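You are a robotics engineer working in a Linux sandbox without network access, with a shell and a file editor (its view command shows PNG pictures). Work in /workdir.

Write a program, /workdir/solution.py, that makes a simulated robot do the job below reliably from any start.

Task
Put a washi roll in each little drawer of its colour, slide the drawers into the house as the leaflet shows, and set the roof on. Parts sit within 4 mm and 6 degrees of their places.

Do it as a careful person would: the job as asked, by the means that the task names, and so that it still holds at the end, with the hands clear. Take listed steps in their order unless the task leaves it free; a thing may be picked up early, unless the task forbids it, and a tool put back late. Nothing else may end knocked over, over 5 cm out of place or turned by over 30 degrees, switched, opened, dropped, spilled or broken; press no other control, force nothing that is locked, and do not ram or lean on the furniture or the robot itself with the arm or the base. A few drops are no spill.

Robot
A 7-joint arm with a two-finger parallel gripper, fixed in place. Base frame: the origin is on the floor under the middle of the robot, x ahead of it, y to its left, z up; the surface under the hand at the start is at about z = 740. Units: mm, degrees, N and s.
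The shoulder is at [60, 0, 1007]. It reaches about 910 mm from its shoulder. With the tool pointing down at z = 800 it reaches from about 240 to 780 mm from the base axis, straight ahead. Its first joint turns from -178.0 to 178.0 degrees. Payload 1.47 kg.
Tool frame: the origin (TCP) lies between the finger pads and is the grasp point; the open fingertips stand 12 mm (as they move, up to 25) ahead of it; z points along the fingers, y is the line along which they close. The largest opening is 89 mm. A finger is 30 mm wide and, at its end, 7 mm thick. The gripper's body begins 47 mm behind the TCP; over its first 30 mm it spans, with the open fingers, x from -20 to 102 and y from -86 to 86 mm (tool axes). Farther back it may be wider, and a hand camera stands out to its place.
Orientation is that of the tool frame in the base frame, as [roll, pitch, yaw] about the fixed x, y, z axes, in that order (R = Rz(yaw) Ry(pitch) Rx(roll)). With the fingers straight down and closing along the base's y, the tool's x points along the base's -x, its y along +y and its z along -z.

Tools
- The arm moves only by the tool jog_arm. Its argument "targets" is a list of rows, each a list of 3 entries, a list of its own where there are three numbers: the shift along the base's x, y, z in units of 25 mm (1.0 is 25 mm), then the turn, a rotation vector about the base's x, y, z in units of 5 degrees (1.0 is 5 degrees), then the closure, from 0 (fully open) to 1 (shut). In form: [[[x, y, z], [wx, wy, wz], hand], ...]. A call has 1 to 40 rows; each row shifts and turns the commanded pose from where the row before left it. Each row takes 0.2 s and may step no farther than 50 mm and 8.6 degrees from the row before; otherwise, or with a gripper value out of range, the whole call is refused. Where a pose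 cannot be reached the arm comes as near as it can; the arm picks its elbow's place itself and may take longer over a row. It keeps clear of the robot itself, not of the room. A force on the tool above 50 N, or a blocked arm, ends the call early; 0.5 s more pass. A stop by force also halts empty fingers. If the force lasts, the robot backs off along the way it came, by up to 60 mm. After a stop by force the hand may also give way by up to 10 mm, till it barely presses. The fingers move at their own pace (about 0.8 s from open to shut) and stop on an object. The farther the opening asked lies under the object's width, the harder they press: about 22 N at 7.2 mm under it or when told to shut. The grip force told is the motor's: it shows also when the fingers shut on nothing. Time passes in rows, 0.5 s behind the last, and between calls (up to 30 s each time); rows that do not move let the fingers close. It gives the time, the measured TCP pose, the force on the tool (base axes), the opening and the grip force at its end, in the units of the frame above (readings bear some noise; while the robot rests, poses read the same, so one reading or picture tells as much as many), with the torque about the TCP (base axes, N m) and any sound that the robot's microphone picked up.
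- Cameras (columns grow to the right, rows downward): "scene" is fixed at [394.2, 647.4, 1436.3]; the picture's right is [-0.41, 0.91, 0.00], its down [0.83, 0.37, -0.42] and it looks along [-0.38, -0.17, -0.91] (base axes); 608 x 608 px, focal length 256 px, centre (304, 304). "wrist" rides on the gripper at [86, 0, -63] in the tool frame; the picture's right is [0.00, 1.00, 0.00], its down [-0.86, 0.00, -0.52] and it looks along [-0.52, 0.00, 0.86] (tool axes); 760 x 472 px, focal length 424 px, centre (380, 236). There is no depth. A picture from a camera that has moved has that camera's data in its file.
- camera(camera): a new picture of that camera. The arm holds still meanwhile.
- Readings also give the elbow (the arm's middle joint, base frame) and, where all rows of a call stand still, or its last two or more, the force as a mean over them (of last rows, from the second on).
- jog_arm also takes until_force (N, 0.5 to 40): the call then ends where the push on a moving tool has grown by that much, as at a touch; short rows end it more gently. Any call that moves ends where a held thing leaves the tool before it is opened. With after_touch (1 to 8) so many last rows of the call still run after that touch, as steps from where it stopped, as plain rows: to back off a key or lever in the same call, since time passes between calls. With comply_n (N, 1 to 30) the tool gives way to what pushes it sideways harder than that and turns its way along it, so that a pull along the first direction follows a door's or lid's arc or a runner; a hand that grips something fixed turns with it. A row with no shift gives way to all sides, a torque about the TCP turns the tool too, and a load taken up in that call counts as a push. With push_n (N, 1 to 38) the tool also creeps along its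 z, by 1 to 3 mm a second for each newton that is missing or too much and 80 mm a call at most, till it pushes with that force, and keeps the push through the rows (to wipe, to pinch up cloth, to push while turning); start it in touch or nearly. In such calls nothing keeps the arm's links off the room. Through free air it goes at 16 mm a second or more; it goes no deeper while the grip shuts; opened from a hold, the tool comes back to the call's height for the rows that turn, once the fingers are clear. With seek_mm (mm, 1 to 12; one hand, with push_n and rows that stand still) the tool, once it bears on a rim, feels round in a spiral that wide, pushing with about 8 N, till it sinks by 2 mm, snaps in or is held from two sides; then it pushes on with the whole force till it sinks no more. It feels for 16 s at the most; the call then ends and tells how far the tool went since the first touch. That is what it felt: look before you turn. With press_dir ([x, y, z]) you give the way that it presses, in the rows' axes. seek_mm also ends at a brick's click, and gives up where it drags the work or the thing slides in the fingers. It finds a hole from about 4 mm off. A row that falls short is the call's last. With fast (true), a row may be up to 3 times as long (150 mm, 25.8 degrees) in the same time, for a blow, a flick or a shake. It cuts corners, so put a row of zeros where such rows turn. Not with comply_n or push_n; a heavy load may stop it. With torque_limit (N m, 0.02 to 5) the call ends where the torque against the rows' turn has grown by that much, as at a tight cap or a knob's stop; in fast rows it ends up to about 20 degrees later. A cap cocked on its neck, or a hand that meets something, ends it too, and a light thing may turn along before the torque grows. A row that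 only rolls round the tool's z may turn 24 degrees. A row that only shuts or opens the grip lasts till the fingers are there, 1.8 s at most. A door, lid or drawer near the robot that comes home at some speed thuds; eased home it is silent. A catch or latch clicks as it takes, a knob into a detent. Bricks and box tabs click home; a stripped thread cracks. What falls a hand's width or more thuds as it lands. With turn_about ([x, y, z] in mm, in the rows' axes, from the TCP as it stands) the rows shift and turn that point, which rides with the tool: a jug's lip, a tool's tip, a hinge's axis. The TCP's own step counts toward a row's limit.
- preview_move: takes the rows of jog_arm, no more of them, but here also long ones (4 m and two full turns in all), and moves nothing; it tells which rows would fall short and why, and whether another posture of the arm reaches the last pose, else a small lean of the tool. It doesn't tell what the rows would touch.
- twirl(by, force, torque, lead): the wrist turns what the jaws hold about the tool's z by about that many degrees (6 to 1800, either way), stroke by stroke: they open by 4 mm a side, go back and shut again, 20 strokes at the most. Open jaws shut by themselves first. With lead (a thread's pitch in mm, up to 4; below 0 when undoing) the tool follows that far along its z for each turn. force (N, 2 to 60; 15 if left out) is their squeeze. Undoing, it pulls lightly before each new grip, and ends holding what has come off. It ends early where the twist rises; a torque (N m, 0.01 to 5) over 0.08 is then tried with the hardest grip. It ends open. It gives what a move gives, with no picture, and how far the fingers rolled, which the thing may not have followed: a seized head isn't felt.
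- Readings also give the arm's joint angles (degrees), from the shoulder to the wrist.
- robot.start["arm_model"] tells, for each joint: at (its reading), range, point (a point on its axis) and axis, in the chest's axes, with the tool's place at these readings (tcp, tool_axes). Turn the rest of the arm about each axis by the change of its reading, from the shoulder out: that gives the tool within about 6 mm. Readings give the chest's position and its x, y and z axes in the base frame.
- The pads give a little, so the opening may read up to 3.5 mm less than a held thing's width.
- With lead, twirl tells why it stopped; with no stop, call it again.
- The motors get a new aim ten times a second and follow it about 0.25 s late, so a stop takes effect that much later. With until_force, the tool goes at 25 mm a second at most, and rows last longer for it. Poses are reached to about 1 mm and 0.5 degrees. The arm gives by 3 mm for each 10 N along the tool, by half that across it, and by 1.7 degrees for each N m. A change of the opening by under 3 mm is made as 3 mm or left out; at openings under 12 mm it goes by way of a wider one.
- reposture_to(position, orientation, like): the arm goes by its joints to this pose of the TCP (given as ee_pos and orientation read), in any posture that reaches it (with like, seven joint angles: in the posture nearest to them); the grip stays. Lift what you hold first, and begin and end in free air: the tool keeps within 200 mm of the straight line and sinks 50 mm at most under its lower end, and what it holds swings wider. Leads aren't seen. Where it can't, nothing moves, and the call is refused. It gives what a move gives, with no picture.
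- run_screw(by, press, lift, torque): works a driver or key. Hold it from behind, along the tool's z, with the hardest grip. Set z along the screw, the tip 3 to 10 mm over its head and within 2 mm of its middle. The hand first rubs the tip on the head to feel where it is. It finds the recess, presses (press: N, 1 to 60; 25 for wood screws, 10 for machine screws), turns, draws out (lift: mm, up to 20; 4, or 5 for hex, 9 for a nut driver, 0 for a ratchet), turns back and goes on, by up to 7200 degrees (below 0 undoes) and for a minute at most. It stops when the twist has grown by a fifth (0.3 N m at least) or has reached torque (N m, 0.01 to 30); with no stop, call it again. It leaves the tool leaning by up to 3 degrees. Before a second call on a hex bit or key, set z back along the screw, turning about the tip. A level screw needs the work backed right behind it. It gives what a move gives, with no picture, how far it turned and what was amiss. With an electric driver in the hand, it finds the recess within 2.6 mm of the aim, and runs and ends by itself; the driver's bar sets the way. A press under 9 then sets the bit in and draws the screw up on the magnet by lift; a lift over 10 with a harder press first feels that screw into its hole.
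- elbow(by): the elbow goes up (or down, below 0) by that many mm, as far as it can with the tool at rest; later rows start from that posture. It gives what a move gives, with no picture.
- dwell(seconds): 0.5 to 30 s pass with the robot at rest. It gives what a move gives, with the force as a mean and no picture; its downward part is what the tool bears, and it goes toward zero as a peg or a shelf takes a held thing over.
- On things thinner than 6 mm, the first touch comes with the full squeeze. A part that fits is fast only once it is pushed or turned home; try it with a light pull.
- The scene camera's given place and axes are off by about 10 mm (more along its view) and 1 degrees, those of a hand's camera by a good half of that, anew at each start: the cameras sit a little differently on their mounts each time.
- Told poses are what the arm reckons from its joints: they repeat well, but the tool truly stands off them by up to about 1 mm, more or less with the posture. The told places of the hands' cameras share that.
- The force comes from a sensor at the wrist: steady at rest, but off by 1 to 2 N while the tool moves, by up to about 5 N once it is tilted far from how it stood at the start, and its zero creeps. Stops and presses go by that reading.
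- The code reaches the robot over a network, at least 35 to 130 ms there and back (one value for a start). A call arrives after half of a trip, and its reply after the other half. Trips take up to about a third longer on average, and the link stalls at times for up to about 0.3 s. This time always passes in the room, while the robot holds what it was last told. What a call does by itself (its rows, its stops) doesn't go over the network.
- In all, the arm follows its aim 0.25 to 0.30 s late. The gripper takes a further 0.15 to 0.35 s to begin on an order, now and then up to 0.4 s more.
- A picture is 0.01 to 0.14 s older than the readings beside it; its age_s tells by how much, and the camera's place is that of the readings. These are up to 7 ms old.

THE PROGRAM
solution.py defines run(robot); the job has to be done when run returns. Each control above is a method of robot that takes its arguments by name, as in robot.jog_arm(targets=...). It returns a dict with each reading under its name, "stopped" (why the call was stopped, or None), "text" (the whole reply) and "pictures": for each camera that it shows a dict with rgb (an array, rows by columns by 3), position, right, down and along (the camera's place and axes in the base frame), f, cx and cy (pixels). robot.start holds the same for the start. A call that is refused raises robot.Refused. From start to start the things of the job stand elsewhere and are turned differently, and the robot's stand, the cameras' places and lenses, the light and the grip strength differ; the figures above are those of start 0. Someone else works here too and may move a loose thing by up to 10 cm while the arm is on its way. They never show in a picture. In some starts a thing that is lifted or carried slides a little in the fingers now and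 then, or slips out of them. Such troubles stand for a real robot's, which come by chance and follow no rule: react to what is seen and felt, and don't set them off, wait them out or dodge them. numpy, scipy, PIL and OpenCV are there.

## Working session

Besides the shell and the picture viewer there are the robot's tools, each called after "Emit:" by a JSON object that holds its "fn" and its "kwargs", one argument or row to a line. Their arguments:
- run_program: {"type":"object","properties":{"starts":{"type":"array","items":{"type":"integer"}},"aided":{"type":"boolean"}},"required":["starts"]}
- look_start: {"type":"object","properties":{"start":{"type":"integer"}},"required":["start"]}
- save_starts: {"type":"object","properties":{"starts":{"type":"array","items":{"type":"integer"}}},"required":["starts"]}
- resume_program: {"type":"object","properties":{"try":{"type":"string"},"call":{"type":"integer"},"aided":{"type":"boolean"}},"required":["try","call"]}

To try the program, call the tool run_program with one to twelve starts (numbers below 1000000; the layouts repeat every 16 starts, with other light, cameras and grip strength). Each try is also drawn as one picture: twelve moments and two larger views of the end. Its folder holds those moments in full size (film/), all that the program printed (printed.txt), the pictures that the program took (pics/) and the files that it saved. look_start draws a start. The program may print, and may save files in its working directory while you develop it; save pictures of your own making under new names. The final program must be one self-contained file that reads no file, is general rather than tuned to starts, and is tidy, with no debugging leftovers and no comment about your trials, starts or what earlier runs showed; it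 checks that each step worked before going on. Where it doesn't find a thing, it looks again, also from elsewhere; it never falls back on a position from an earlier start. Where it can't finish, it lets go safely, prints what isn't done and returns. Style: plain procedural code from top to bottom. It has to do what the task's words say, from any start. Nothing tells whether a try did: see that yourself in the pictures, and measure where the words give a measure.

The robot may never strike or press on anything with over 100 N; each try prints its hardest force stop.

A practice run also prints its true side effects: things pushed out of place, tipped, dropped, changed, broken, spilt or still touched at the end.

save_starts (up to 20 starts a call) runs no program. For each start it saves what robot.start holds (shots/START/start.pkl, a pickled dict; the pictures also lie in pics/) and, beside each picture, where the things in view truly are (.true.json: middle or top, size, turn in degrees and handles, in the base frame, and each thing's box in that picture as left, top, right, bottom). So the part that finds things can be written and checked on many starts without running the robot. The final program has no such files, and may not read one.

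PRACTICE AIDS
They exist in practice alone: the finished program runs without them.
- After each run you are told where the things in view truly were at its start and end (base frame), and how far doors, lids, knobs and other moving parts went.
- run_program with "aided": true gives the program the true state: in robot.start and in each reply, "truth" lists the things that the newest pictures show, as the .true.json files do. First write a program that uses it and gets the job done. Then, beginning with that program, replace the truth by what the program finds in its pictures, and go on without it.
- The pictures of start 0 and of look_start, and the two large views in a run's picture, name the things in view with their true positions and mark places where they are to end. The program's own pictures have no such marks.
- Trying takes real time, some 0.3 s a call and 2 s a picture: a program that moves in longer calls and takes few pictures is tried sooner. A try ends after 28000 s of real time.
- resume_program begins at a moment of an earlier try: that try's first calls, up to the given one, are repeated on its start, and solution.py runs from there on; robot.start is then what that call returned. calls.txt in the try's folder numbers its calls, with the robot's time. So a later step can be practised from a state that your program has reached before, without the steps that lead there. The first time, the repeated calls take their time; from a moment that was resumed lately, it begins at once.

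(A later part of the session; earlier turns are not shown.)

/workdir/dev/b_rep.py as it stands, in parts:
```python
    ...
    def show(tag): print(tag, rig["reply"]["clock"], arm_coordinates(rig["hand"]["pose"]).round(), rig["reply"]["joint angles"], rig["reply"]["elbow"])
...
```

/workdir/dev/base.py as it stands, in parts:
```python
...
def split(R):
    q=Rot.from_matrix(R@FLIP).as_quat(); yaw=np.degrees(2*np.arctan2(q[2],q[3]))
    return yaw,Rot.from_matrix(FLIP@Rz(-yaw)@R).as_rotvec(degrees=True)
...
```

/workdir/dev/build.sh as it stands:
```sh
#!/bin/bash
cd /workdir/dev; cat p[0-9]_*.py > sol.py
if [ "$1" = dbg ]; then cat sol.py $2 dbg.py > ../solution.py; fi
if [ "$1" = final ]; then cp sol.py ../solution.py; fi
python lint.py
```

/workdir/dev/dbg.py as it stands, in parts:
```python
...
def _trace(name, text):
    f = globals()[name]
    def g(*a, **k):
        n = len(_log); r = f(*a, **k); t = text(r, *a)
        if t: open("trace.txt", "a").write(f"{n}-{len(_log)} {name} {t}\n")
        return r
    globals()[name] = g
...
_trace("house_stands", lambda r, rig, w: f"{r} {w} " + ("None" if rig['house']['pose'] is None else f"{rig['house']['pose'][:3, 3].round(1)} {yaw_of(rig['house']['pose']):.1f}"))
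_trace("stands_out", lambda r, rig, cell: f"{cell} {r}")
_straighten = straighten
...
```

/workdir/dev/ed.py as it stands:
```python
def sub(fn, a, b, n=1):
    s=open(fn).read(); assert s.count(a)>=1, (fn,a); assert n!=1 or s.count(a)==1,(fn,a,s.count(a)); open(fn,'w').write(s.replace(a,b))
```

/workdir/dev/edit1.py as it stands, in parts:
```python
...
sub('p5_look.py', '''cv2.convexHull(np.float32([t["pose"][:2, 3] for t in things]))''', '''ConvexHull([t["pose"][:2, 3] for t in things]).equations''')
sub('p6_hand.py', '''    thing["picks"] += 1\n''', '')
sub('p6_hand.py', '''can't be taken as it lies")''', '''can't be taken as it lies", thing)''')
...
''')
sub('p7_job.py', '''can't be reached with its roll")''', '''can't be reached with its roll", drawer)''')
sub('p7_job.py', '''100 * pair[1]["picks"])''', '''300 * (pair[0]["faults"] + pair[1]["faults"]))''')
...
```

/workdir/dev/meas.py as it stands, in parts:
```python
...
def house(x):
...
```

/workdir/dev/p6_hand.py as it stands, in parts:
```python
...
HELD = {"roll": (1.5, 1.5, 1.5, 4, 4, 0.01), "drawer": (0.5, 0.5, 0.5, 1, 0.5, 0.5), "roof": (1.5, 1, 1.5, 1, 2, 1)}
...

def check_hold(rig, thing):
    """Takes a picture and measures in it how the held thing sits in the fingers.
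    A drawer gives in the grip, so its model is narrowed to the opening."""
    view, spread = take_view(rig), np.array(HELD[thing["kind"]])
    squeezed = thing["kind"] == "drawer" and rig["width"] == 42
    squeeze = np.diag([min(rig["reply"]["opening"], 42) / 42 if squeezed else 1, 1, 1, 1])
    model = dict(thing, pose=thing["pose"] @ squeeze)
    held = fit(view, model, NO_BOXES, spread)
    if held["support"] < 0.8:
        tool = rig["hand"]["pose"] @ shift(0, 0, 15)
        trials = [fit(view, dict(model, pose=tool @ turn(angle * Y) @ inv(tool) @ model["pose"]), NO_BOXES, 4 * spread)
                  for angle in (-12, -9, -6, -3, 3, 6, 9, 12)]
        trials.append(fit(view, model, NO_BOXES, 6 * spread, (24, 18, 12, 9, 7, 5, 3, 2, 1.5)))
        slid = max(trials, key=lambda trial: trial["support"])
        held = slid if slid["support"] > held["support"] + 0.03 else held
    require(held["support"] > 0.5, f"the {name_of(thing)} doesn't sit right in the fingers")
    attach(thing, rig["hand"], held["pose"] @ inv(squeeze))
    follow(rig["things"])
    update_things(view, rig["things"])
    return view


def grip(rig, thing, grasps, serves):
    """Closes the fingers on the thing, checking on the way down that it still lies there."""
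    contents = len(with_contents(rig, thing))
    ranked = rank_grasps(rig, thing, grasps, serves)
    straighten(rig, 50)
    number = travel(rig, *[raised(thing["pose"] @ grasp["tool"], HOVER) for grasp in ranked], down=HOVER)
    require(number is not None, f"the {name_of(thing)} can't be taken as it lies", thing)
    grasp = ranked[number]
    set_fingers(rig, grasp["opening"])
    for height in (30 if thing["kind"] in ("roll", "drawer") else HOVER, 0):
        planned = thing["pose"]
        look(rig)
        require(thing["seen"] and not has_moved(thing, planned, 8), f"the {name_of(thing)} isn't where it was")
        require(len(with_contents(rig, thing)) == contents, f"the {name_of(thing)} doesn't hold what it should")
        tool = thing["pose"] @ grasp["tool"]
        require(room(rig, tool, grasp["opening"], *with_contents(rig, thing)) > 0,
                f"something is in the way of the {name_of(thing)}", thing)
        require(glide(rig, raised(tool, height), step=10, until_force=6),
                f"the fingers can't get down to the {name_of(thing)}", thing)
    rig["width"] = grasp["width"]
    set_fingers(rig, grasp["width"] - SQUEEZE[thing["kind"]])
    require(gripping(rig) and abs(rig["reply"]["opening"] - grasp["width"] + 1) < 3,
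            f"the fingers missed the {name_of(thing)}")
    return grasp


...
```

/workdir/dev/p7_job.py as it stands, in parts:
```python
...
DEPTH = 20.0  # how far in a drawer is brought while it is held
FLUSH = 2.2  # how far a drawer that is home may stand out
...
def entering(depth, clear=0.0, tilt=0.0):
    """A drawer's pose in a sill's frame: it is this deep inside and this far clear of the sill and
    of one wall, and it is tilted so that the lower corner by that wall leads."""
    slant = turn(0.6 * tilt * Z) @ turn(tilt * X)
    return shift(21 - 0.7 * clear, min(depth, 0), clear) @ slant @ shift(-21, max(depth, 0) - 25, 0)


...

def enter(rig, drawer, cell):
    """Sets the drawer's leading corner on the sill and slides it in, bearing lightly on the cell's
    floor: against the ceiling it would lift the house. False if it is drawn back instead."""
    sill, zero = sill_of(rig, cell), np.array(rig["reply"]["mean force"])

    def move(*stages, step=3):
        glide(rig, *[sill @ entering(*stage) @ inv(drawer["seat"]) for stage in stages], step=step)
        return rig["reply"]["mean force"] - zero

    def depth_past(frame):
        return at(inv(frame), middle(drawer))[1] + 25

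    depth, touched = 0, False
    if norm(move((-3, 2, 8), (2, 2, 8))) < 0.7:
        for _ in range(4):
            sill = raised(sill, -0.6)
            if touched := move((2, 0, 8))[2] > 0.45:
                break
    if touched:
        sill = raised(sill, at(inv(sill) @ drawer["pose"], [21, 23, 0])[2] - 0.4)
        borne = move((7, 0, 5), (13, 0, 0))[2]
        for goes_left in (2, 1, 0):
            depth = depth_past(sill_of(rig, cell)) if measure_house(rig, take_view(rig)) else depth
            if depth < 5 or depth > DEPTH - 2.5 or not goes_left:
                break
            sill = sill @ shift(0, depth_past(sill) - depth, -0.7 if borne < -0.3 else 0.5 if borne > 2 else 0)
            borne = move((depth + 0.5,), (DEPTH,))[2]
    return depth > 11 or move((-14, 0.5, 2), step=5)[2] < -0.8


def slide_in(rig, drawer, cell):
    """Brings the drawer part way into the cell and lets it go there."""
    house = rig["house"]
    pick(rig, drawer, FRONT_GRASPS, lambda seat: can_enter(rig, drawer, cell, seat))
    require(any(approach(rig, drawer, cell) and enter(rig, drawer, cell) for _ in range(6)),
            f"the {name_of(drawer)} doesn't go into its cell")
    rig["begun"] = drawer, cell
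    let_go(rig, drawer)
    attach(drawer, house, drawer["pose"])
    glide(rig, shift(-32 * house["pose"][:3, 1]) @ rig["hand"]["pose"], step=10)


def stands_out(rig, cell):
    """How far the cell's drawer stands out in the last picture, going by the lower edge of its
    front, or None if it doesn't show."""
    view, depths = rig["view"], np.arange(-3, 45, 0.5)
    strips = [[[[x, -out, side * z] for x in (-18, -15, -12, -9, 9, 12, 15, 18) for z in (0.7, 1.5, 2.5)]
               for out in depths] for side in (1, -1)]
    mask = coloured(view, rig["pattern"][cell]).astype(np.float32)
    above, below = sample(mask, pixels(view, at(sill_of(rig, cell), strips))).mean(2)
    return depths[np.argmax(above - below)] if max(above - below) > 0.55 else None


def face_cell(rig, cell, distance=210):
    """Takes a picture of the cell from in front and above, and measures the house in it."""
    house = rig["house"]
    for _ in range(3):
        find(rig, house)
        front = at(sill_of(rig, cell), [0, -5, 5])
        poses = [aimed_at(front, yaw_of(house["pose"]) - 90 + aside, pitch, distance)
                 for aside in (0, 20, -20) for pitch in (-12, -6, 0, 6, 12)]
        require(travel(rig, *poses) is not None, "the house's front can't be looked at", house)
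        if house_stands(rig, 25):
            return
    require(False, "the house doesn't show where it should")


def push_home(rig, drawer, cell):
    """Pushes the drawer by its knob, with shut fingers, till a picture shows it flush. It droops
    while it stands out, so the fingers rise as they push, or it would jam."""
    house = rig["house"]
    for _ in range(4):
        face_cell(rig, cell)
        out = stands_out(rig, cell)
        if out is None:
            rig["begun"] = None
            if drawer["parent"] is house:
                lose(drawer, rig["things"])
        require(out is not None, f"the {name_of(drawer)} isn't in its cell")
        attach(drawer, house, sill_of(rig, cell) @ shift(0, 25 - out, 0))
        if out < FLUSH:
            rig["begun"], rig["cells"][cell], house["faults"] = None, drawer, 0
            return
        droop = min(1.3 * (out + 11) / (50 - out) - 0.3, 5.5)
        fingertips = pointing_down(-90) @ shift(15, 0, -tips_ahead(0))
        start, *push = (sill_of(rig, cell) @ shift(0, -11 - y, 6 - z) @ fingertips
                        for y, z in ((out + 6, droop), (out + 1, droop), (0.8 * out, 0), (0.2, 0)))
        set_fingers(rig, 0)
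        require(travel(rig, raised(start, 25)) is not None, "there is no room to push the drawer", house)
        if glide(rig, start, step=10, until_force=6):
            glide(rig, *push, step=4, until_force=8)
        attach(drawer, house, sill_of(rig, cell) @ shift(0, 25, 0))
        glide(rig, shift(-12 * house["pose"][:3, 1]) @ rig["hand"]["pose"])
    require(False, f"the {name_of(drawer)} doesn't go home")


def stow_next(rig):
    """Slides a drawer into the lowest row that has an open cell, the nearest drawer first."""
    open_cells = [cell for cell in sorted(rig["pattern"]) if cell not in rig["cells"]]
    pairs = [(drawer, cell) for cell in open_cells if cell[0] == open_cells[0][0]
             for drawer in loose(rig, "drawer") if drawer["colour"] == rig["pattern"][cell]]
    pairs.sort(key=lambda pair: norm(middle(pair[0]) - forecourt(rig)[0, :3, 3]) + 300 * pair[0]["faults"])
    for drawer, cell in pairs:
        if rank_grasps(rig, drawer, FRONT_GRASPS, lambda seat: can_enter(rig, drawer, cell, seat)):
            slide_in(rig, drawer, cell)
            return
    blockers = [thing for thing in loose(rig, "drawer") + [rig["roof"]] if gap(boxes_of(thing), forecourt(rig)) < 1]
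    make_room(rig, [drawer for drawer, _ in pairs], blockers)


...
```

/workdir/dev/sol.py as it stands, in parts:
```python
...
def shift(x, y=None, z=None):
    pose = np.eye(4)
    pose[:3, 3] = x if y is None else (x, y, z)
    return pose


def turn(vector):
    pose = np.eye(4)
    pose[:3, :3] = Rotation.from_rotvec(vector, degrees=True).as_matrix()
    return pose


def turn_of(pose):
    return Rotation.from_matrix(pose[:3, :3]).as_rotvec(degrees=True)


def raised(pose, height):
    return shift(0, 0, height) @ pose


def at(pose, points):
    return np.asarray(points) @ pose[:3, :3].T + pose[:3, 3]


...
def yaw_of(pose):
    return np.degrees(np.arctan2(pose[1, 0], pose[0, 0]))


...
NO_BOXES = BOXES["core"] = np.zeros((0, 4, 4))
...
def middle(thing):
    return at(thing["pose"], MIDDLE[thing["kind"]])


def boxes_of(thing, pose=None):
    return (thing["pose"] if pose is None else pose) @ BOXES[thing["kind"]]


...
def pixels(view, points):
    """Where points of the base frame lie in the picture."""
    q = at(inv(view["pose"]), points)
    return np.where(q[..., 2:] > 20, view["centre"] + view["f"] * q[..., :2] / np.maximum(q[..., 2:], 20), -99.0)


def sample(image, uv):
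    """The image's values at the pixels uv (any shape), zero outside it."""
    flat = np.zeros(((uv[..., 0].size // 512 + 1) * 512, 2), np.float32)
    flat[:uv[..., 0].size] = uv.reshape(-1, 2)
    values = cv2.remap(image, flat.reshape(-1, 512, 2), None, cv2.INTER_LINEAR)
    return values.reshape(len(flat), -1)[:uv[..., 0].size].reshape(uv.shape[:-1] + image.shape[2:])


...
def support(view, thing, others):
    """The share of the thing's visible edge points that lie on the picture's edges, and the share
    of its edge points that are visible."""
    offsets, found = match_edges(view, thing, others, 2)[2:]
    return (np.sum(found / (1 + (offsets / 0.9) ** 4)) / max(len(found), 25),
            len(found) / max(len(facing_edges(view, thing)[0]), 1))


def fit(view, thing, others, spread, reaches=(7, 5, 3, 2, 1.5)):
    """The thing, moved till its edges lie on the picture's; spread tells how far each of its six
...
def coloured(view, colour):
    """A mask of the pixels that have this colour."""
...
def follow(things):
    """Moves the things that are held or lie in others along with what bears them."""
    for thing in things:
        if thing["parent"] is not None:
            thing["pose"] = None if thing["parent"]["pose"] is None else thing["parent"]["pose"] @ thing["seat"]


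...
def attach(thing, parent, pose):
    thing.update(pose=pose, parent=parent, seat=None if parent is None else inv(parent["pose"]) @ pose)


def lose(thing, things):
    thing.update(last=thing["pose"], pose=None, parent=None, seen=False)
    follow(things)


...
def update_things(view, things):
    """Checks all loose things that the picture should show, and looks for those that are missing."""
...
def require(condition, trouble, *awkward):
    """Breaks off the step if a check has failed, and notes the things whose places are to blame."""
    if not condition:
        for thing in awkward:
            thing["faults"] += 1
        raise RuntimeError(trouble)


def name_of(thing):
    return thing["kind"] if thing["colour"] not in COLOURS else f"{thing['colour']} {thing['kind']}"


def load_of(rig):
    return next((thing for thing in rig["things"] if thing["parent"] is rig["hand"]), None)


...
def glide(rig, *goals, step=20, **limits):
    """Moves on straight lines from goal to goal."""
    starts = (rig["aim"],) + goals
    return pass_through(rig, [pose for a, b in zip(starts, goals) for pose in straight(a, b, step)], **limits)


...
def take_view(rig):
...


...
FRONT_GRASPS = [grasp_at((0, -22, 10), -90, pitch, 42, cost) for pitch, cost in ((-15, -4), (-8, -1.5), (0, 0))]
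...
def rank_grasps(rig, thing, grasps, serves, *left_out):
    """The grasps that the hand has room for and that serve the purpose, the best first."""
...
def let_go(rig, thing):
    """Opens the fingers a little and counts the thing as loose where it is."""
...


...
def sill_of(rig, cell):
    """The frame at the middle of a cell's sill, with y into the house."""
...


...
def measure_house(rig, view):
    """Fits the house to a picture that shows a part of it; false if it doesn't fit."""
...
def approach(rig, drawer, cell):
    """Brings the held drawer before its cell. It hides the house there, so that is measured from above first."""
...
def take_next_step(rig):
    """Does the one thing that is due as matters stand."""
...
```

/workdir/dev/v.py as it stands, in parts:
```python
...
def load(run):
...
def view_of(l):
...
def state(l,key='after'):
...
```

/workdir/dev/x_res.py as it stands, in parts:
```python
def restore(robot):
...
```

```bash
cd /workdir/runs; cat 039_start110/trace.txt | cut -c1-140 | sed -n 10,75p
```

```text
64-69 fill teal [1.  2.9 2.4]
72-73 house_stands True 8 [199.  472.2 740.3] 168.4
   (2, 2, 8) dz 0.00 err [ 0.  -0.5  0.8] [-0.1  0.1 -0. ] f [-0.1 -0.2 -0. ]
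   (2, 0, 8) dz -0.60 err [ 0.1 -0.3  0. ] [ 0.   0.1 -0. ] f [-0.5 -0.2  1.1]
   (13, 0, 0) dz -0.40 err [-0.5 -0.2 -0.6] [-0.1  0.2  0. ] f [-0.2 -0.1  0.7]
   (20.0,) dz -0.43 err [-0.2  0.1 -0.5] [-0.1  0.2  0.1] f [-0.  -0.3  0.2]
74-76 enter True [198.8 471.8 740.3] 168.3
69-76 slide_in teal (0, 0)
76-77 house_stands True 25 [198.9 471.5 740. ] 168.4
77-77 stands_out (0, 0) 31.0
77-78 house_stands True 25 [198.8 471.6 740.1] 168.3
78-78 stands_out (0, 0) 0.0
81-82 house_stands True 8 [199.3 471.3 740. ] 168.3
   (2, 2, 8) dz 0.00 err [-0.6 -0.8 -0.6] [-0.2  0.1 -0.3] f [ 0.2 -0.   0.1]
   (2, 0, 8) dz -0.60 err [-0.5 -0.6 -0.2] [-0.2 -0.  -0.3] f [-0.  -0.5  0.9]
   (13, 0, 0) dz -0.56 err [ 0.3 -0.3  0.1] [ 0.   0.3 -0.3] f [ 0.1 -0.1 -0.1]
   (20.0,) dz -0.90 err [ 0.  -0.8 -0.5] [-0.1  0.3 -0.9] f [0.1 0.  0.1]
83-85 enter True [199.4 470.6 740.4] 168.8
78-85 slide_in yellow (0, 1)
85-86 house_stands True 25 [199.2 470.8 740.4] 168.8
86-86 stands_out (0, 1) 33.0
86-87 house_stands True 25 [199.2 470.8 740.2] 168.9
87-87 stands_out (0, 1) 0.0
90-91 house_stands True 8 [199.1 470.4 740.1] 168.9
   (2, 2, 8) dz 0.00 err [-0.1 -0.2 -0.1] [-0.2  0.1  0.1] f [-0.   0.1 -0.5]
   (2, 0, 8) dz -0.60 err [-0.1  0.1  0.1] [-0.1  0.1  0.1] f [-0.2 -0.1 -0. ]
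   (2, 0, 8) dz -1.20 err [-0.   0.1 -0.3] [-0.   0.   0.1] f [-0.3 -0.4  1.5]
   (13, 0, 0) dz -0.70 err [-0.3  0.2 -0.5] [ 0.1 -0.4 -0. ] f [ 0.1 -0.1 -0.2]
   (20.0,) dz -1.21 err [ 0.3 -0.1 -1.2] [ 0.1 -0.4  0. ] f [0.  0.  0.5]
92-94 enter True [199.5 471.2 740.3] 168.8
87-94 slide_in pink (0, 2)
94-95 house_stands True 25 [199.1 470.7 740. ] 168.8
95-95 stands_out (0, 2) 31.5
95-96 house_stands True 25 [199.3 471.  740.2] 168.9
96-96 stands_out (0, 2) 0.5
99-100 house_stands True 8 [199.3 471.1 740.4] 168.9
   (2, 2, 8) dz 0.00 err [-1.3  0.3  0.2] [0.2 0.2 0.3] f [ 0.1  0.  -0.1]
   (2, 0, 8) dz -0.60 err [-1.2  0.3 -0.1] [0.2 0.2 0.3] f [ 0.1 -0.1  0. ]
   (2, 0, 8) dz -1.20 err [-0.5 -0.2 -0.4] [0.3 0.2 0.3] f [-0.7 -0.5  1.4]
   (13, 0, 0) dz -0.84 err [-1.2 -0.1 -1.4] [ 0.  -0.1  0.3] f [0.1 0.1 0.4]
   (20.0,) dz -0.98 err [ 0.9  0.  -1.4] [-0.  -0.   0.9] f [ 0.2 -0.1  0.2]
101-103 enter True [199.6 471.5 740.3] 168.2
96-103 slide_in pink (1, 1)
103-104 house_stands True 25 [200.  471.3 740.6] 168.1
104-104 stands_out (1, 1) 31.0
104-105 house_stands True 25 [199.5 471.3 740. ] 168.2
105-105 stands_out (1, 1) 0.0
108-109 house_stands True 8 [200.2 471.3 740.1] 168.1
   (2, 2, 8) dz 0.00 err [-0.2  0.4 -0. ] [ 0.1  0.1 -0. ] f [-0.  -0.1  0.1]
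   (2, 0, 8) dz -0.60 err [-0.8 -0.3 -0.2] [ 0.1  0.1 -0. ] f [-0.1 -0.2  0.3]
   (2, 0, 8) dz -1.20 err [-0.2  0.6 -0.4] [ 0.2  0.1 -0. ] f [-0.6 -1.2  1.7]
   (13, 0, 0) dz -0.88 err [-0.4 -0.  -0.8] [0.  0.1 0.1] f [-0.1 -0.2  0.1]
   (20.0,) dz -1.16 err [ 0.3 -0.  -1. ] [0. 0. 0.] f [-0.1 -0.2  0.1]
110-112 enter True [200.7 471.  740.3] 168.2
105-112 slide_in teal (1, 2)
112-113 house_stands True 25 [200.6 470.7 739.9] 168.2
113-113 stands_out (1, 2) 30.5
113-114 house_stands True 25 [200.5 470.7 740.3] 168.3
114-114 stands_out (1, 2) -1.0
117-118 house_stands True 8 [200.  470.  739.8] 168.1
   (2, 2, 8) dz 0.00 err [-0.8 -0.2 -0.5] [-0.2  0.1  0.2] f [-0.1 -0.2  0. ]
   (2, 0, 8) dz -0.60 err [-0.7 -0.2  0.1] [-0.2  0.1  0.2] f [-0.4 -1.5  1.4]
   (13, 0, 0) dz -0.30 err [-0.2 -0.6 -0.3] [-0.1 -0.   0.1] f [ 0.2 -0.3  0.3]
   (20.0,) dz -0.83 err [-0.3 -0.2 -0.7] [-0.2  0.   0.6] f [ 0.2 -0.2  0.1]
119-121 enter True [199.9 469.2 740.4] 167.7
114-121 slide_in yellow (1, 0)
```

```bash
cd /workdir/runs; for s in 108 109 111 112; do echo == $s; python - <<EOF
L=open('039_start$s/trace.txt').read().split('\n')
pic={108:'140',109:'114',111:'86',112:'95'}[$s]
idx=[i for i,l in enumerate(L) if ' enter ' in l and abs(int(l.split('-')[0])-int(pic))<=1]
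for i in idx[:1]:
    print('\n'.join(x[:140] for x in L[i-8:i+6]))
EOF
done; cd /workdir/dev; python v.py 039_start108 138-143 sc=0.6 nc=3 marks=1
```

```text
== 108
135 straighten 50 False [ -6. -19.  64.] [41. 19. 31.]
138-139 house_stands True 8 [192.7 457.1 739.7] 49.3
   (2, 2, 8) dz 0.00 err [ 0.3  0.4 -0.4] [-0.1 -0.1  0.2] f [-0.3 -0.3  0. ]
   (2, 0, 8) dz -0.60 err [ 0.   0.3 -0.6] [-0.1 -0.1  0.2] f [-0.3 -0.1  0.1]
   (2, 0, 8) dz -1.20 err [ 0.2  0.2 -1. ] [ 0.1 -0.2  0.2] f [-0.6 -0.3  1.4]
   (13, 0, 0) dz -1.32 err [ 0.1 -0.1 -2.1] [-0.1  0.   0.2] f [-0.2 -0.4  0.2]
   (20.0,) dz -1.31 err [ 0.3 -0.1 -1.8] [-0.1 -0.   0.5] f [-0.4 -1.1  0.3]
   (20.0,) dz -1.47 err [ 0.7 -0.2 -1.8] [-0.1 -0.1  2.3] f [-0.4 -1.1  0. ]
140-143 enter True [183.5 466.3 739.7] 45.1
135-143 slide_in pink (2, 0)
143-144 house_stands True 25 [183.3 466.6 739.6] 45.1
144-144 stands_out (2, 0) None
144-144 lose pink drawer [180. 408. 802.]
149-149 lose pink drawer [181. 383. 753.]
== 109
108-109 house_stands True 25 [182.3 490.6 741.5] 59.8
109-109 stands_out (0, 1) 0.5
112-113 house_stands True 8 [182.2 490.7 741.4] 59.9
   (2, 2, 8) dz 0.00 err [-0.3  0.  -0.7] [-0.3  0.1 -0.1] f [-0.1 -0.1  0. ]
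   (2, 0, 8) dz -0.60 err [ 0.4 -0.4 -0.8] [-0.1  0.  -0. ] f [-0.5 -0.1  1.7]
   (13, 0, 0) dz -1.21 err [-0.   1.1 -0.8] [ 0.2 -0.2 -0.1] f [-0.  -0.1  0.1]
   (20.0,) dz -1.38 err [-0.2  0.4 -0.8] [ 0.2 -0.2 -0.8] f [-0.1 -1.   0.2]
   (20.0,) dz -1.62 err [-0.5  0.6 -1.3] [ 0.2 -0.1 -3.4] f [ 0.5 -0.1  0. ]
114-117 enter True [167.7 497.  741.7] 65.4
109-117 slide_in teal (1, 2)
117-118 house_stands True 25 [167.6 496.9 741.1] 65.4
118-118 stands_out (1, 2) None
118-118 lose teal drawer [222. 519. 779.]
119 straighten 50 False [-65. -11. 135.] [47. 19. 31.]
== 111
80-81 house_stands True 25 [403.6 453.5 738.7] -163.1
81-81 stands_out (0, 1) 1.0
84-85 house_stands True 8 [403.9 453.3 738.6] -163.1
   (2, 2, 8) dz 0.00 err [ 0.   0.5 -0.2] [ 0.1  0.  -0.1] f [ 0.2 -0.1 -0. ]
   (2, 0, 8) dz -0.60 err [ 0.1  0.1 -0.2] [ 0.3  0.  -0. ] f [-0.4 -0.   1.2]
   (13, 0, 0) dz -0.64 err [ 0.1  0.2 -1.9] [0.1 0.  0. ] f [0.1 0.2 0.2]
   (20.0,) dz -1.22 err [ 0.5  1.  -2.1] [-0.1 -0.  -0.8] f [ 0.2  0.1 -0.8]
   (20.0,) dz -1.76 err [ 0.1  0.  -2.2] [-0.1  0.  -3.4] f [ 0.1 -0.4  0.2]
86-89 enter True [407.4 444.7 738.8] -158.3
81-89 slide_in pink (0, 2)
89-90 house_stands True 25 [407.7 444.8 738.4] -158.2
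90-90 stands_out (0, 2) None
90-90 lose pink drawer [354. 461. 750.]
96-96 lose pink drawer [484. 252. 779.]
== 112
90-90 stands_out (0, 1) 2.0
93-94 house_stands True 8 [173.3 603.3 740.8] -28.2
   (2, 2, 8) dz 0.00 err [ 0.4  0.4 -0.7] [ 0.2 -0.  -0.3] f [ 0.1 -0.1  0. ]
   (2, 0, 8) dz -0.60 err [-0.1 -0.2 -0.6] [ 0.2 -0.  -0.4] f [ 0.2 -0.5  0.2]
   (2, 0, 8) dz -1.20 err [ 0.5  0.1 -1. ] [ 0.4 -0.  -0.3] f [-0.4 -0.7  1.6]
   (13, 0, 0) dz -1.36 err [-0.1  0.3 -1.4] [-0.  -0.2 -0.2] f [ 0.4 -0.6  2.3]
   (20.0,) dz -0.53 err [ 1.   0.  -1.1] [-0.2 -0.3  2.2] f [ 0.6 -1.2  3. ]
   (20.0,) dz -0.10 err [ 0.4  0.2 -0.6] [-0.3 -0.2  4. ] f [ 0.1 -0.2  0.4]
95-98 enter True [178.4 610.  740.9] -32.5
90-98 slide_in teal (0, 0)
98-99 house_stands True 25 [178.2 609.9 740.7] -32.5
99-99 stands_out (0, 0) None
99-99 lose teal drawer [124. 607. 754.]
105 straighten 50 False [ 38. -19.  35.] [53. 19. 31.]
```

View /workdir/dev/t.png

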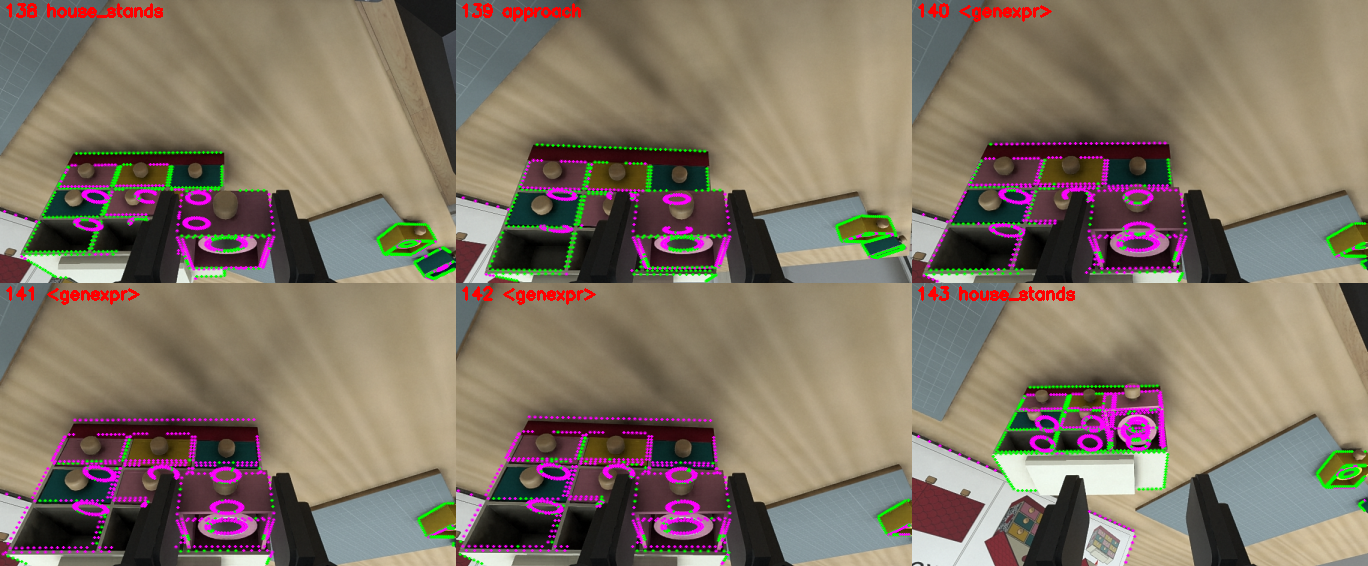

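```bash
cd /workdir/dev; mkdir -p old6; cp p*.py old6/; cat > e2.py <<'EOF'
from ed import sub
old=open('p6_hand.py').read(); a=old.index('def check_hold'); b=old.index('def grip(')
new='''def measure_seat(rig, view, thing, others):
    """Fits the held thing to the picture, where it may have swivelled and sunk in the fingers; false if
    it doesn't fit. A drawer gives in the grip, so its model is narrowed to the opening."""
    spread = np.array(HELD[thing["kind"]])
    squeezed = thing["kind"] == "drawer" and rig["width"] == 42
    squeeze = np.diag([min(rig["reply"]["opening"], 42) / 42 if squeezed else 1, 1, 1, 1])
    model = dict(thing, pose=thing["pose"] @ squeeze)
    held = fit(view, model, others, spread)
    if held["support"] < 0.8:
        tips = rig["hand"]["pose"] @ shift(0, 0, 15)
        starts = [tips @ shift(0, 0, sunk) @ turn(angle * Y) @ inv(tips) @ model["pose"]
                  for sunk in (0, 3) for angle in range(-12, 13, 3)]
        trials = [fit(view, dict(model, pose=start), others, 4 * spread) for start in starts]
        trials.append(fit(view, model, others, 6 * spread, (24, 18, 12, 9, 7, 5, 3, 2, 1.5)))
        slid = max(trials, key=lambda trial: trial["support"])
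        held = slid if slid["support"] > held["support"] + 0.03 else held
    if held["support"] > 0.5:
        attach(thing, rig["hand"], held["pose"] @ inv(squeeze))
        follow(rig["things"])
    return held["support"] > 0.5


def check_hold(rig, thing):
    """Takes a picture and measures in it how the held thing sits in the fingers."""
    view = take_view(rig)
    require(measure_seat(rig, view, thing, NO_BOXES), f"the {name_of(thing)} doesn't sit right in the fingers")
    update_things(view, rig["things"])
    return view


'''
open('p6_hand.py','w').write(old[:a]+new+old[b:])
EOF
python e2.py; ./build.sh; cat > q11.py <<'EOF'
from v import *
import re, time, sol
def heldof(T): return [t for t in T if t['kind']=='drawer' and t['parent'] is not None and 'kind' not in t['parent']][0]
def one(l,fresh=None):
    T=state(l,'before'); d=heldof(T); v=view_of(l)
    rig=dict(things=T,house=T[1],hand=d['parent'],width=42,reply=dict(opening=l['opening']))
    ok=measure_house(rig,v); t=time.time(); P0=d['pose']
    ok2=measure_seat(rig,v,d,boxes_of(T[1])); t=time.time()-t
    cell=min([(r,c) for r in range(3) for c in range(3)],key=lambda c:norm((inv(sill_of(rig,c))@d['pose'])[[0,2],3]))
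    P=inv(sill_of(rig,cell))@d['pose']; depth=at(P,[0,0,11])[1]+25
    sq=np.diag([min(l['opening'],42)/42,1,1,1]); s=support(v,dict(d,pose=d['pose']@sq),boxes_of(T[1]))[0]
    return depth,turn_of(P),at(P,[0,25-depth,0]),s,t
if __name__=='__main__':
  for run in sys.argv[1:]:
    L=load(run); tr=open(sorted(glob.glob(f'/workdir/runs/*{run}'))[-1]+'/trace.txt').read().split('\n')
    for n,line in enumerate(tr):
        m=re.match(r'(\d+)-(\d+) enter (\w+)',line)
        if not m or m[1]==m[2]: continue
        out=[]
        for i in range(int(m[1]),int(m[2])):
            depth,r,p,s,t=one(L[i]); out.append(f"{i}: d{depth:4.1f} r({r[0]:4.1f},{r[1]:4.1f},{r[2]:4.1f}) x{p[0]:4.1f} z{p[2]:4.1f} s{s:.2f} {t:.1f}s")
        print(run[-3:],' | '.join(out),flush=True)
EOF
nproc; for s in 108 109 111 112; do python q11.py 039_start$s > o$s.txt & done; wait; cat o108.txt o109.txt o111.txt o112.txt
```

```text
2
108 86: d12.3 r( 2.0, 0.0, 0.4) x 0.8 z 0.8 s0.86 0.0s | 87: d20.3 r( 2.1,-0.0, 0.4) x 0.1 z 0.3 s0.84 0.0s
108 95: d11.4 r( 1.9,-0.2,-1.0) x-0.2 z 0.1 s0.79 0.4s | 96: d20.8 r( 1.7,-0.1,-0.9) x-0.7 z-0.0 s0.79 0.3s
108 104: d12.8 r( 2.9, 0.2, 0.1) x-0.5 z-0.0 s0.79 0.2s | 105: d19.3 r( 2.2, 0.2, 0.1) x-0.5 z-0.1 s0.82 0.0s
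108 113: d10.4 r( 2.2, 0.1,-1.1) x-0.0 z 0.1 s0.91 0.0s | 114: d20.4 r( 2.3, 0.1,-1.1) x 0.2 z 0.1 s0.93 0.0s
108 122: d13.8 r( 1.9,-0.3, 0.2) x 0.3 z 0.1 s0.69 0.2s | 123: d19.9 r( 1.8,-0.4, 0.1) x 0.6 z 0.1 s0.77 0.2s
108 131: d11.8 r( 2.6,-0.1, 1.1) x-0.1 z 0.3 s0.71 0.2s | 132: d20.2 r( 2.6, 0.0, 1.0) x 0.3 z 0.0 s0.76 0.1s
108 140: d11.5 r( 7.2, 0.0, 0.5) x 0.2 z 0.5 s0.78 0.1s | 141: d12.2 r( 7.1, 0.1, 2.3) x 0.6 z 0.4 s0.80 0.1s | 142: d11.6 r( 6.9, 0.2, 4.2) x 0.7 z 0.5 s0.80 0.1s
108 150: d10.1 r( 2.4,-0.2,-1.7) x 0.6 z 0.0 s0.76 0.2s | 151: d19.3 r( 2.5,-0.1,-1.5) x 0.5 z 0.0 s0.80 0.0s
109 87: d12.8 r( 2.1,-0.2, 0.5) x 0.7 z 0.3 s0.87 0.0s | 88: d21.6 r( 1.9,-0.2, 0.6) x 0.2 z 0.2 s0.88 0.0s
109 96: d11.4 r( 3.0, 0.2,-1.0) x-0.5 z 0.2 s0.73 0.4s | 97: d20.0 r( 2.9, 0.2,-1.3) x-0.7 z 0.2 s0.82 0.0s
109 105: d12.6 r( 2.9, 0.1, 1.1) x 0.3 z 0.7 s0.85 0.0s | 106: d20.3 r( 2.7, 0.1, 1.1) x 0.4 z 0.2 s0.86 0.0s
109 114: d11.3 r( 7.8, 0.1,-0.8) x-0.3 z 0.7 s0.82 0.3s | 115: d10.9 r( 7.6,-0.1,-3.2) x-0.5 z 0.6 s0.82 0.2s | 116: d10.3 r( 7.5,-0.3,-5.5) x-0.6 z 0.6 s0.79 0.2s
109 135: d13.2 r( 2.0, 0.0,-0.2) x 0.1 z 0.1 s0.70 0.2s | 136: d20.5 r( 2.1,-0.1,-0.3) x-0.2 z 0.1 s0.84 0.0s
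111 77: d10.3 r( 2.7,-0.2, 1.3) x 0.2 z 0.2 s0.79 0.4s | 78: d19.6 r( 3.1,-0.1, 1.4) x 0.2 z 0.2 s0.83 0.4s
111 86: d11.2 r( 4.6, 0.3,-0.6) x 0.4 z 0.3 s0.79 0.3s | 87: d14.9 r( 4.5, 0.4,-3.4) x-0.4 z 0.5 s0.80 0.3s | 88: d16.6 r( 3.8,-0.0,-4.7) x-0.8 z 0.1 s0.78 0.4s
112 86: d10.9 r( 1.5,-0.0,-0.1) x-0.4 z-0.1 s0.80 0.0s | 87: d19.8 r( 1.2, 0.0,-0.1) x-0.3 z-0.3 s0.78 0.4s
112 95: d 6.4 r( 1.4,-0.2, 2.1) x 0.7 z-0.0 s0.84 0.0s | 96: d15.5 r( 1.7,-0.2, 3.8) x 0.8 z-0.1 s0.83 0.0s | 97: d20.1 r( 1.4,-0.1, 3.9) x 0.5 z-0.1 s0.83 0.0s
```

```bash
cd /workdir/dev; cat > e3.py <<'EOF'
old=open('p7_job.py').read(); a=old.index('def enter('); b=old.index('def slide_in(')
new='''def depth_in(rig, drawer, cell):
    """Takes a picture and measures in it the house and the held drawer. Gives how deep that is in the
    cell, or None if the house doesn't show."""
    view = take_view(rig)
    if not measure_house(rig, view):
        return None
    measure_seat(rig, view, drawer, boxes_of(rig["house"]))
    return at(inv(sill_of(rig, cell)), middle(drawer))[1] + 25


def enter(rig, drawer, cell):
    """Sets the drawer's leading corner on the sill and slides it in, bearing lightly on the cell's
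    floor: against the ceiling it would lift the house. The sill swivels it in the fingers, so it is
    set square again before it goes deep enough to wedge. False if it is drawn back instead."""
    sill, zero = sill_of(rig, cell), np.array(rig["reply"]["mean force"])

    def move(*stages, step=3):
        glide(rig, *[sill @ entering(*stage) @ inv(drawer["seat"]) for stage in stages], step=step)
        return rig["reply"]["mean force"] - zero

    depth, touched = 0, False
    if norm(move((-3, 2, 8), (2, 2, 8))) < 0.7:
        for _ in range(4):
            sill = raised(sill, -0.6)
            if touched := move((2, 0, 8))[2] > 0.45:
                break
    if touched:
        sill = raised(sill, at(inv(sill) @ drawer["pose"], [21, 23, 0])[2] - 0.4)
        borne = move((5.5, 0, 5), (10, 0, 0))[2]
        for goes_left in (4, 3, 2, 1, 0):
            depth = depth_in(rig, drawer, cell) or depth
            mouth = at(rig["aim"] @ drawer["seat"], (25 - depth) * Y)
            sill = shift(mouth) @ turn(yaw_of(rig["house"]["pose"]) * Z)
            square = norm(turn_of(inv(sill) @ drawer["pose"])) < 3
            if depth < 3 or (depth > DEPTH - 2.5 and square) or not goes_left:
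                break
            sill = raised(sill, -0.7 if borne < -0.3 else 0.5 if borne > 1.7 else 0)
            borne = move((depth,), (min(depth + 11, DEPTH),))[2]
    return depth > 11 or move((-14, 0.5, 2), step=5)[2] < -0.8


'''
old=old[:a]+new+old[b:]
a=old.index('def stands_out('); b=old.index('def face_cell(')
new='''def stands_out(rig, cell):
    """How far the cell's drawer stands out in the last picture and by what angle it is askew, going by
    the lower edge of its front; infinitely far if it doesn't show."""
    view = rig["view"]
    guesses = np.array([(out, slack * 69 / (50 - out), slack) for slack in (0, -0.5, 0.5, -1, 1)
                        for out in np.arange(-3, 45, 0.5)])
    strip = np.array([[x, 0, z] for x in (-18, -15, -12, -9, 9, 12, 15, 18) for z in (0.7, 1.5, 2.5)])
    fronts = [sill_of(rig, cell) @ turn(skew * Z) @ shift(0, -out, 0) for out, skew, _ in guesses]
    mask = coloured(view, rig["pattern"][cell]).astype(np.float32)
    above, below = (sample(mask, pixels(view, [at(front, side * strip) for front in fronts])).mean(1)
                    for side in (1, -1))
    best = np.argmax(above - below - 0.15 * np.abs(guesses[:, 2]))
    return guesses[best, :2] if above[best] - below[best] > 0.55 else (np.inf, 0)


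'''
open('p7_job.py','w').write(old[:a]+new+old[b:])
EOF
python e3.py; ./build.sh; cat > q12.py <<'EOF'
from q11 import *
PAT={(r,c):dict(t="teal",y="yellow",p="pink")[row[c]] for r,row in enumerate(("typ","ypt","pty")) for c in range(3)}
for run in sys.argv[1:]:
    L=load(run); tr=open(sorted(glob.glob(f'/workdir/runs/*{run}'))[-1]+'/trace.txt').read().split('\n'); last=None; out=[]
    for line in tr:
        m=re.match(r'(\d+)-(\d+) enter True',line)
        if m: last=one(L[int(m[2])-1])
        m=re.match(r'(\d+)-(\d+) stands_out \((\d), (\d)\) (\S+)',line)
        if not m: continue
        i=int(m[1])-1; cell=int(m[3]),int(m[4]); T=state(L[i]); v=view_of(L[i]); rig=dict(things=T,house=T[1],view=v,pattern=PAT); measure_house(rig,v)
        o,s=stands_out(rig,cell)
        if last: out.append(f"[{i} {50-last[0]:.0f},{last[1][2]:.1f}: {m[5]}->{o},{s:.1f}]"); last=None
        elif m[5]=='None' or abs(float(m[5])-o)>0.3 or abs(s)>0: out.append(f"({i} {m[5]}->{o},{s:.1f})")
    print(run[-3:],*out,flush=True)
EOF
python q12.py 039_start108 039_start109 039_start111 039_start112 039_start113 > o1.txt & python q12.py 031_start96 031_start97 031_start100 039_start110 039_start114 > o2.txt; wait; cat o1.txt o2.txt
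```

```text
108 [88 30,0.4: 31.0->31.0,0.0] [97 29,-0.9: 31.0->31.0,0.0] [106 31,0.1: 32.5->32.5,0.0] [115 30,-1.1: 30.5->30.5,0.0] [124 30,0.1: 31.5->31.5,0.0] [133 30,1.0: 31.0->31.0,0.0] [143 38,4.2: None->40.5,3.6] [152 31,-1.5: 32.0->32.0,0.0]
109 [89 28,0.6: 29.5->29.5,0.0] [98 30,-1.3: 31.0->31.0,0.0] [107 30,1.1: 31.5->31.5,0.0] [117 40,-5.5: None->41.0,-3.8] [137 30,-0.3: 31.5->31.5,0.0]
111 [79 30,1.4: 32.5->32.0,3.8] [89 33,-4.7: None->35.0,-2.3]
112 [88 30,-0.1: 32.5->32.5,0.0] [98 30,3.9: None->31.5,3.7]
113 [74 30,-0.1: 31.5->31.5,0.0] [83 29,0.4: 30.5->30.5,0.0] [92 30,-0.9: 31.5->31.5,0.0] [101 30,-1.0: 31.5->31.5,0.0] [110 30,-0.4: 32.0->32.0,0.0] [119 30,0.3: 32.5->32.5,0.0] [128 30,0.6: 31.0->31.0,0.0] [143 30,0.3: 31.0->31.0,0.0] [152 29,-0.2: 31.0->31.0,0.0]
t96 [82 30,-0.3: 32.5->32.5,0.0] [97 29,0.7: 30.5->30.5,0.0] [106 29,-1.4: 32.0->32.5,-2.0] [115 30,-0.4: 31.5->31.5,0.0] [124 30,-2.2: 31.5->31.0,-1.8] [133 30,0.2: 33.0->33.0,0.0] [147 29,1.4: 31.5->31.5,1.9] [156 30,0.1: 31.5->31.5,0.0] [165 30,-0.7: 31.0->31.0,0.0]
t97 [75 30,0.2: 31.5->31.5,0.0] [84 29,0.3: 30.5->30.5,0.0] [93 30,-0.6: 31.5->31.5,0.0] [102 30,-0.4: 32.0->32.0,0.0] [111 30,0.2: 31.5->31.5,0.0] [120 29,0.3: 31.5->31.5,0.0] [130 29,0.3: 30.5->30.5,0.0] [145 29,-0.0: 30.5->30.5,0.0] [154 30,-0.7: 31.0->31.0,0.0]
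100 [81 29,0.7: 30.0->30.0,0.0] [90 30,-0.3: 32.5->32.5,0.0] [99 30,-0.6: 31.0->31.0,0.0] [108 30,-0.0: 31.5->31.5,0.0] [117 29,1.4: 31.0->31.0,0.0] [126 30,-0.4: 31.0->31.0,0.0] [135 30,0.7: 31.0->31.0,0.0] [144 30,-0.0: 30.5->30.5,0.0] [153 30,-0.4: 30.5->30.5,0.0]
110 [76 30,0.3: 31.0->31.0,0.0] [85 31,-0.9: 33.0->33.0,0.0] [94 30,-0.0: 31.5->31.5,0.0] [103 30,1.0: 31.0->31.0,1.8] [112 30,0.1: 30.5->30.5,0.0] [121 30,0.6: 32.5->32.5,0.0] [130 31,0.2: 31.0->31.0,0.0] [139 30,-0.4: 31.5->31.5,0.0] [148 30,-0.5: 30.0->30.0,0.0]
114 [75 31,0.5: 32.0->32.0,1.9] [89 30,-0.4: 31.0->31.0,0.0] [99 30,-0.3: 32.0->32.0,0.0] [108 29,-0.3: 30.5->30.5,0.0] [117 29,-0.0: 31.0->31.0,0.0] [126 30,-0.9: 30.0->30.0,0.0] [135 31,0.3: 31.0->31.0,0.0] [146 30,-0.3: 31.0->31.0,0.0] [155 30,-0.0: 30.5->30.5,0.0]
```

```bash
cd /workdir/dev; cat > e4.py <<'EOF'
from ed import sub
f='p7_job.py'
sub(f,'''    """Pushes the drawer by its knob, with shut fingers, till a picture shows it flush. It droops
    while it stands out, so the fingers rise as they push, or it would jam."""
    house = rig["house"]
    for _ in range(4):
        face_cell(rig, cell)
        out = stands_out(rig, cell)
        if out is None:
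            rig["begun"] = None
            if drawer["parent"] is house:
                lose(drawer, rig["things"])
        require(out is not None, f"the {name_of(drawer)} isn't in its cell")
        attach(drawer, house, sill_of(rig, cell) @ shift(0, 25 - out, 0))
''','''    """Pushes the drawer by its knob, with shut fingers, till a picture shows it flush. While it stands
    out it droops and may be askew, so the fingers set it straight as they push, or it would jam."""
    house = rig["house"]
    for _ in range(4):
        for distance in (210, 260, 180):
            face_cell(rig, cell, distance)
            out, skew = stands_out(rig, cell)
            if out < np.inf:
                break
        else:
            rig["begun"] = None
            if drawer["parent"] is house:
                lose(drawer, rig["things"])
            require(False, f"the {name_of(drawer)} isn't in its cell")
        attach(drawer, house, sill_of(rig, cell) @ turn(skew * Z) @ shift(0, 25 - out, 0))
''')
sub(f,'''        start, *push = (sill_of(rig, cell) @ shift(0, -11 - y, 6 - z) @ fingertips
                        for y, z in ((out + 6, droop), (out + 1, droop), (0.8 * out, 0), (0.2, 0)))
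''','''        start, *push = (sill_of(rig, cell) @ turn(awry * skew * Z) @ shift(0, -11 - y, 6 - awry * droop) @ fingertips
                        for y, awry in ((out + 6, 1), (out + 1, 1), (0.8 * out, 0), (0.2, 0)))
''')
sub(f,'def face_cell(rig, cell, distance=210):','def face_cell(rig, cell, distance):')
sub(f,'''        out = stands_out(rig, cell)
        if out is None or out > FLUSH + 1:
''','''        if stands_out(rig, cell)[0] > FLUSH + 1:
''')
sub(f,'''    for drawer, cell in pairs:
        if rank_grasps(rig, drawer, FRONT_GRASPS,''','''    for drawer, cell in pairs:
        if norm(middle(drawer) - at(sill_of(rig, cell), (0, -5, 11))) < 16:
            rig["begun"] = drawer, cell
            return
    for drawer, cell in pairs:
        if rank_grasps(rig, drawer, FRONT_GRASPS,''')
sub(f,'''    """Slides a drawer into the lowest row that has an open cell, the nearest drawer first."""''',
'''    """Slides a drawer into the lowest row that has an open cell, the nearest drawer first.
    One that already sticks in such a cell counts as begun."""''')
sub('dbg.py','''_trace("stands_out", lambda r, rig, cell: f"{cell} {r}")''','''_trace("stands_out", lambda r, rig, cell: f"{cell} {r[0]} {r[1]:.1f}")
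_trace("depth_in", lambda r, rig, d, cell: f"{r and round(r, 1)} {turn_of(inv(sill_of(rig, cell)) @ d['pose']).round(1)} {r and at(inv(sill_of(rig, cell)) @ d['pose'], [0, 25 - r, 0]).round(1)} house {rig['house']['pose'][:3, 3].round(1)} {yaw_of(rig['house']['pose']):.1f}")''')
EOF
python e4.py; grep -n "stands_out\|def enter\|measure_house" mock.py; ./build.sh; python mk.py 039_start108 138; python v.py 039_start108 list 134-140
```

```text
115:for k,v in dict(take_view=m_view,update_things=m_update,search=m_search,read_pattern=m_pattern,check_hold=m_hold,measure_house=m_measure,enter=m_enter,stands_out=m_out,lower_roof=m_lower,set_fingers=m_fingers,travel=m_travel,make_room=m_room,shift_house=m_shift,
039_start108 call 583
134 923.2 look:939<house_stands:1383<g:1689<face_cell:1472 [406  66 894 107   0 -12] o 0.0 f [-0.6, 0.1, -0.2]
135 939.0 look:939<grip:1163<pick:1180<slide_in:1443 [ 583  117  842 -154    0  -15] o 56.4 f [-0.4, -0.3, -0.4]
136 941.6 look:939<grip:1163<pick:1180<slide_in:1443 [ 584  117  808 -154    0  -15] o 56.4 f [-0.5, -0.1, -0.1]
137 948.1 check_hold:1133<pick:1184<slide_in:1443<g:1689 [ 584  117  816 -154    0  -15] o 41.2 f [-0.5, -0.1, -0.3]
138 963.3 check_hold:1133<house_stands:1383<g:1689<approach:1400 [376  64 858 105   0 -16] o 41.2 f [-0.5, -0.3, -0.7]
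139 967.9 check_hold:1133<approach:1406<<genexpr>:1444<slide_in:1444 [404  64 831 100   0 -25] o 41.2 f [-0.6, 0.1, -0.4]
140 977.4 enter:1432<g:1689<<genexpr>:1444<slide_in:1444 [409  68 835 109   0 -18] o 41.2 f [-0.4, -0.1, -0.4]
```

```bash
cd /workdir/dev; sed -n 60,118p mock.py | cut -c1-220 | grep -n "m_out" ; cat > b_enter.py <<'EOF'
def run(robot):
    rig = restore(robot); drawer = load_of(rig); house = rig["house"]
    cell = min(rig["pattern"], key=lambda c: norm((inv(sill_of(rig, c)) @ drawer["pose"])[[0, 2], 3]))
    require(enter(rig, drawer, cell) or any(approach(rig, drawer, cell) and enter(rig, drawer, cell) for _ in range(5)), "no entry")
    rig["begun"] = drawer, cell
    let_go(rig, drawer)
    attach(drawer, house, drawer["pose"])
    glide(rig, shift(-32 * house["pose"][:3, 1]) @ rig["hand"]["pose"], step=10)
    take_next_step(rig)
    print(open("trace.txt").read())
EOF
python mk.py 039_start108 139 b_enter.py; ./build.sh dbg x_res.py
```

```text
38:def m_out(rig,cell):
56:for k,v in dict(take_view=m_view,update_things=m_update,search=m_search,read_pattern=m_pattern,check_hold=m_hold,measure_house=m_measure,enter=m_enter,stands_out=m_out,lower_roof=m_lower,set_fingers=m_fingers,travel=m_tr
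039_start108 call 586
```

Emit:
{"fn": "resume_program", "kwargs": {
  "try": "039_start108",
  "call": 586
}}

```text
start 108: the program ran to its end; ended at 1004 s after 23 calls; force stops 0; side effects: none; picture: runs/040_start108/film.png
truly, at the start (base frame, mm): drawer house middle [198.0, 451.0, 789.0], turned 48.0 degrees; teal matchbox tray middle [-262.0, 290.0, 756.0], turned 10.0 degrees; teal washi roll middle [555.0, 497.0, 753.0], turned 92.0 degrees; yellow washi roll middle [328.0, 609.0, 752.0], turned 150.0 degrees; pink washi roll middle [323.0, 464.0, 753.0], turned 78.0 degrees; yellow matchbox tray middle [-290.0, 384.0, 756.0], turned -11.0 degrees; yellow washi roll middle [314.0, 533.0, 753.0], turned -88.0 degrees; pink washi roll middle [513.0, 303.0, 752.0], turned 84.0 degrees; teal matchbox tray middle [-20.0, 548.0, 757.0], turned 68.0 degrees; teal washi roll middle [529.0, 396.0, 753.0], turned 105.0 degrees; pink washi roll middle [454.0, 334.0, 753.0], turned -95.0 degrees; teal matchbox tray middle [2.0, 352.0, 756.0], turned -3.0 degrees; teal washi roll middle [568.0, 327.0, 753.0], turned 86.0 degrees; yellow washi roll middle [581.0, 443.0, 753.0], turned -107.0 degrees; card roof middle [457.0, 605.0, 772.0], turned -141.0 degrees; drawer house leaflet middle [148.0, 751.0, 873.0], turned -2.0 degrees
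truly, at the end (base frame, mm): drawer house middle [192.0, 457.0, 789.0], turned 49.0 degrees; teal matchbox tray middle [-262.0, 290.0, 756.0], turned 9.0 degrees; yellow matchbox tray middle [-112.0, 306.0, 757.0], turned 45.0 degrees; pink matchbox tray middle [197.0, 452.0, 790.0], turned 49.0 degrees; yellow matchbox tray middle [167.0, 419.0, 790.0], turned 49.0 degrees; yellow washi roll middle [-115.0, 309.0, 755.0], turned -23.0 degrees; pink matchbox tray middle [167.0, 418.0, 815.0], turned 49.0 degrees; teal matchbox tray middle [226.0, 486.0, 790.0], turned 49.0 degrees; pink matchbox tray middle [226.0, 486.0, 765.0], turned 49.0 degrees; teal matchbox tray middle [167.0, 419.0, 765.0], turned 49.0 degrees; teal washi roll middle [-262.0, 295.0, 755.0], turned -163.0 degrees; yellow matchbox tray middle [197.0, 452.0, 765.0], turned 49.0 degrees; card roof middle [457.0, 605.0, 772.0], turned -141.0 degrees; drawer house parts board middle [441.0, 457.0, 743.0], turned 2.0 degrees; drawer house leaflet middle [148.0, 751.0, 873.0], turned -2.0 degrees; drawer house parts board middle [-144.0, 449.0, 743.0], turned 1.0 degrees
   (2, 2, 8) dz 0.00 err [ 0.1  0.1 -0.1] [0.2 0.3 0.2] f [-0.2 -0.2 -0.3]
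   (2, 0, 8) dz -0.60 err [ 0.   0.1 -0.7] [0.2 0.3 0.1] f [-0.2 -0.3 -0.1]
   (2, 0, 8) dz -1.20 err [-0.1  0.1 -0.7] [0.2 0.3 0.2] f [-0.2 -0.2 -0.2]
   (2, 0, 8) dz -1.80 err [ 0.2 -0.1 -1.1] [0.3 0.2 0.1] f [-0.4 -0.6  1.5]
   (10, 0, 0) dz -1.59 err [-0.6 -0.5 -1.8] [0.2 0.1 0. ] f [ 0.7 -0.9  1.4]
0-1 depth_in 7.8 [7.6 0.1 0.3] [-0.4  1.3  0.3] house [192.2 457.3 739.7] 48.9
   (np.float64(18.844335584040167),) dz 0.58 err [-0.6  1.8  0.5] [-0.1  0.1 -0.1] f [-0.2 -0.1 -0.1]
1-2 depth_in 20.5 [-0.  -0.  -0.1] [-0.7 -0.   0.3] house [192.1 457.5 739.8] 48.9
0-2 enter True [192.1 457.5 739.8] 48.9
2-3 house_stands True 25 [192.  457.8 739.9] 48.9
3-3 stands_out (2, 0) 31.0 0.0
3-4 house_stands True 25 [191.7 457.8 739.7] 48.9
4-4 stands_out (2, 0) 0.0 0.0

pictures 4 real 29
```

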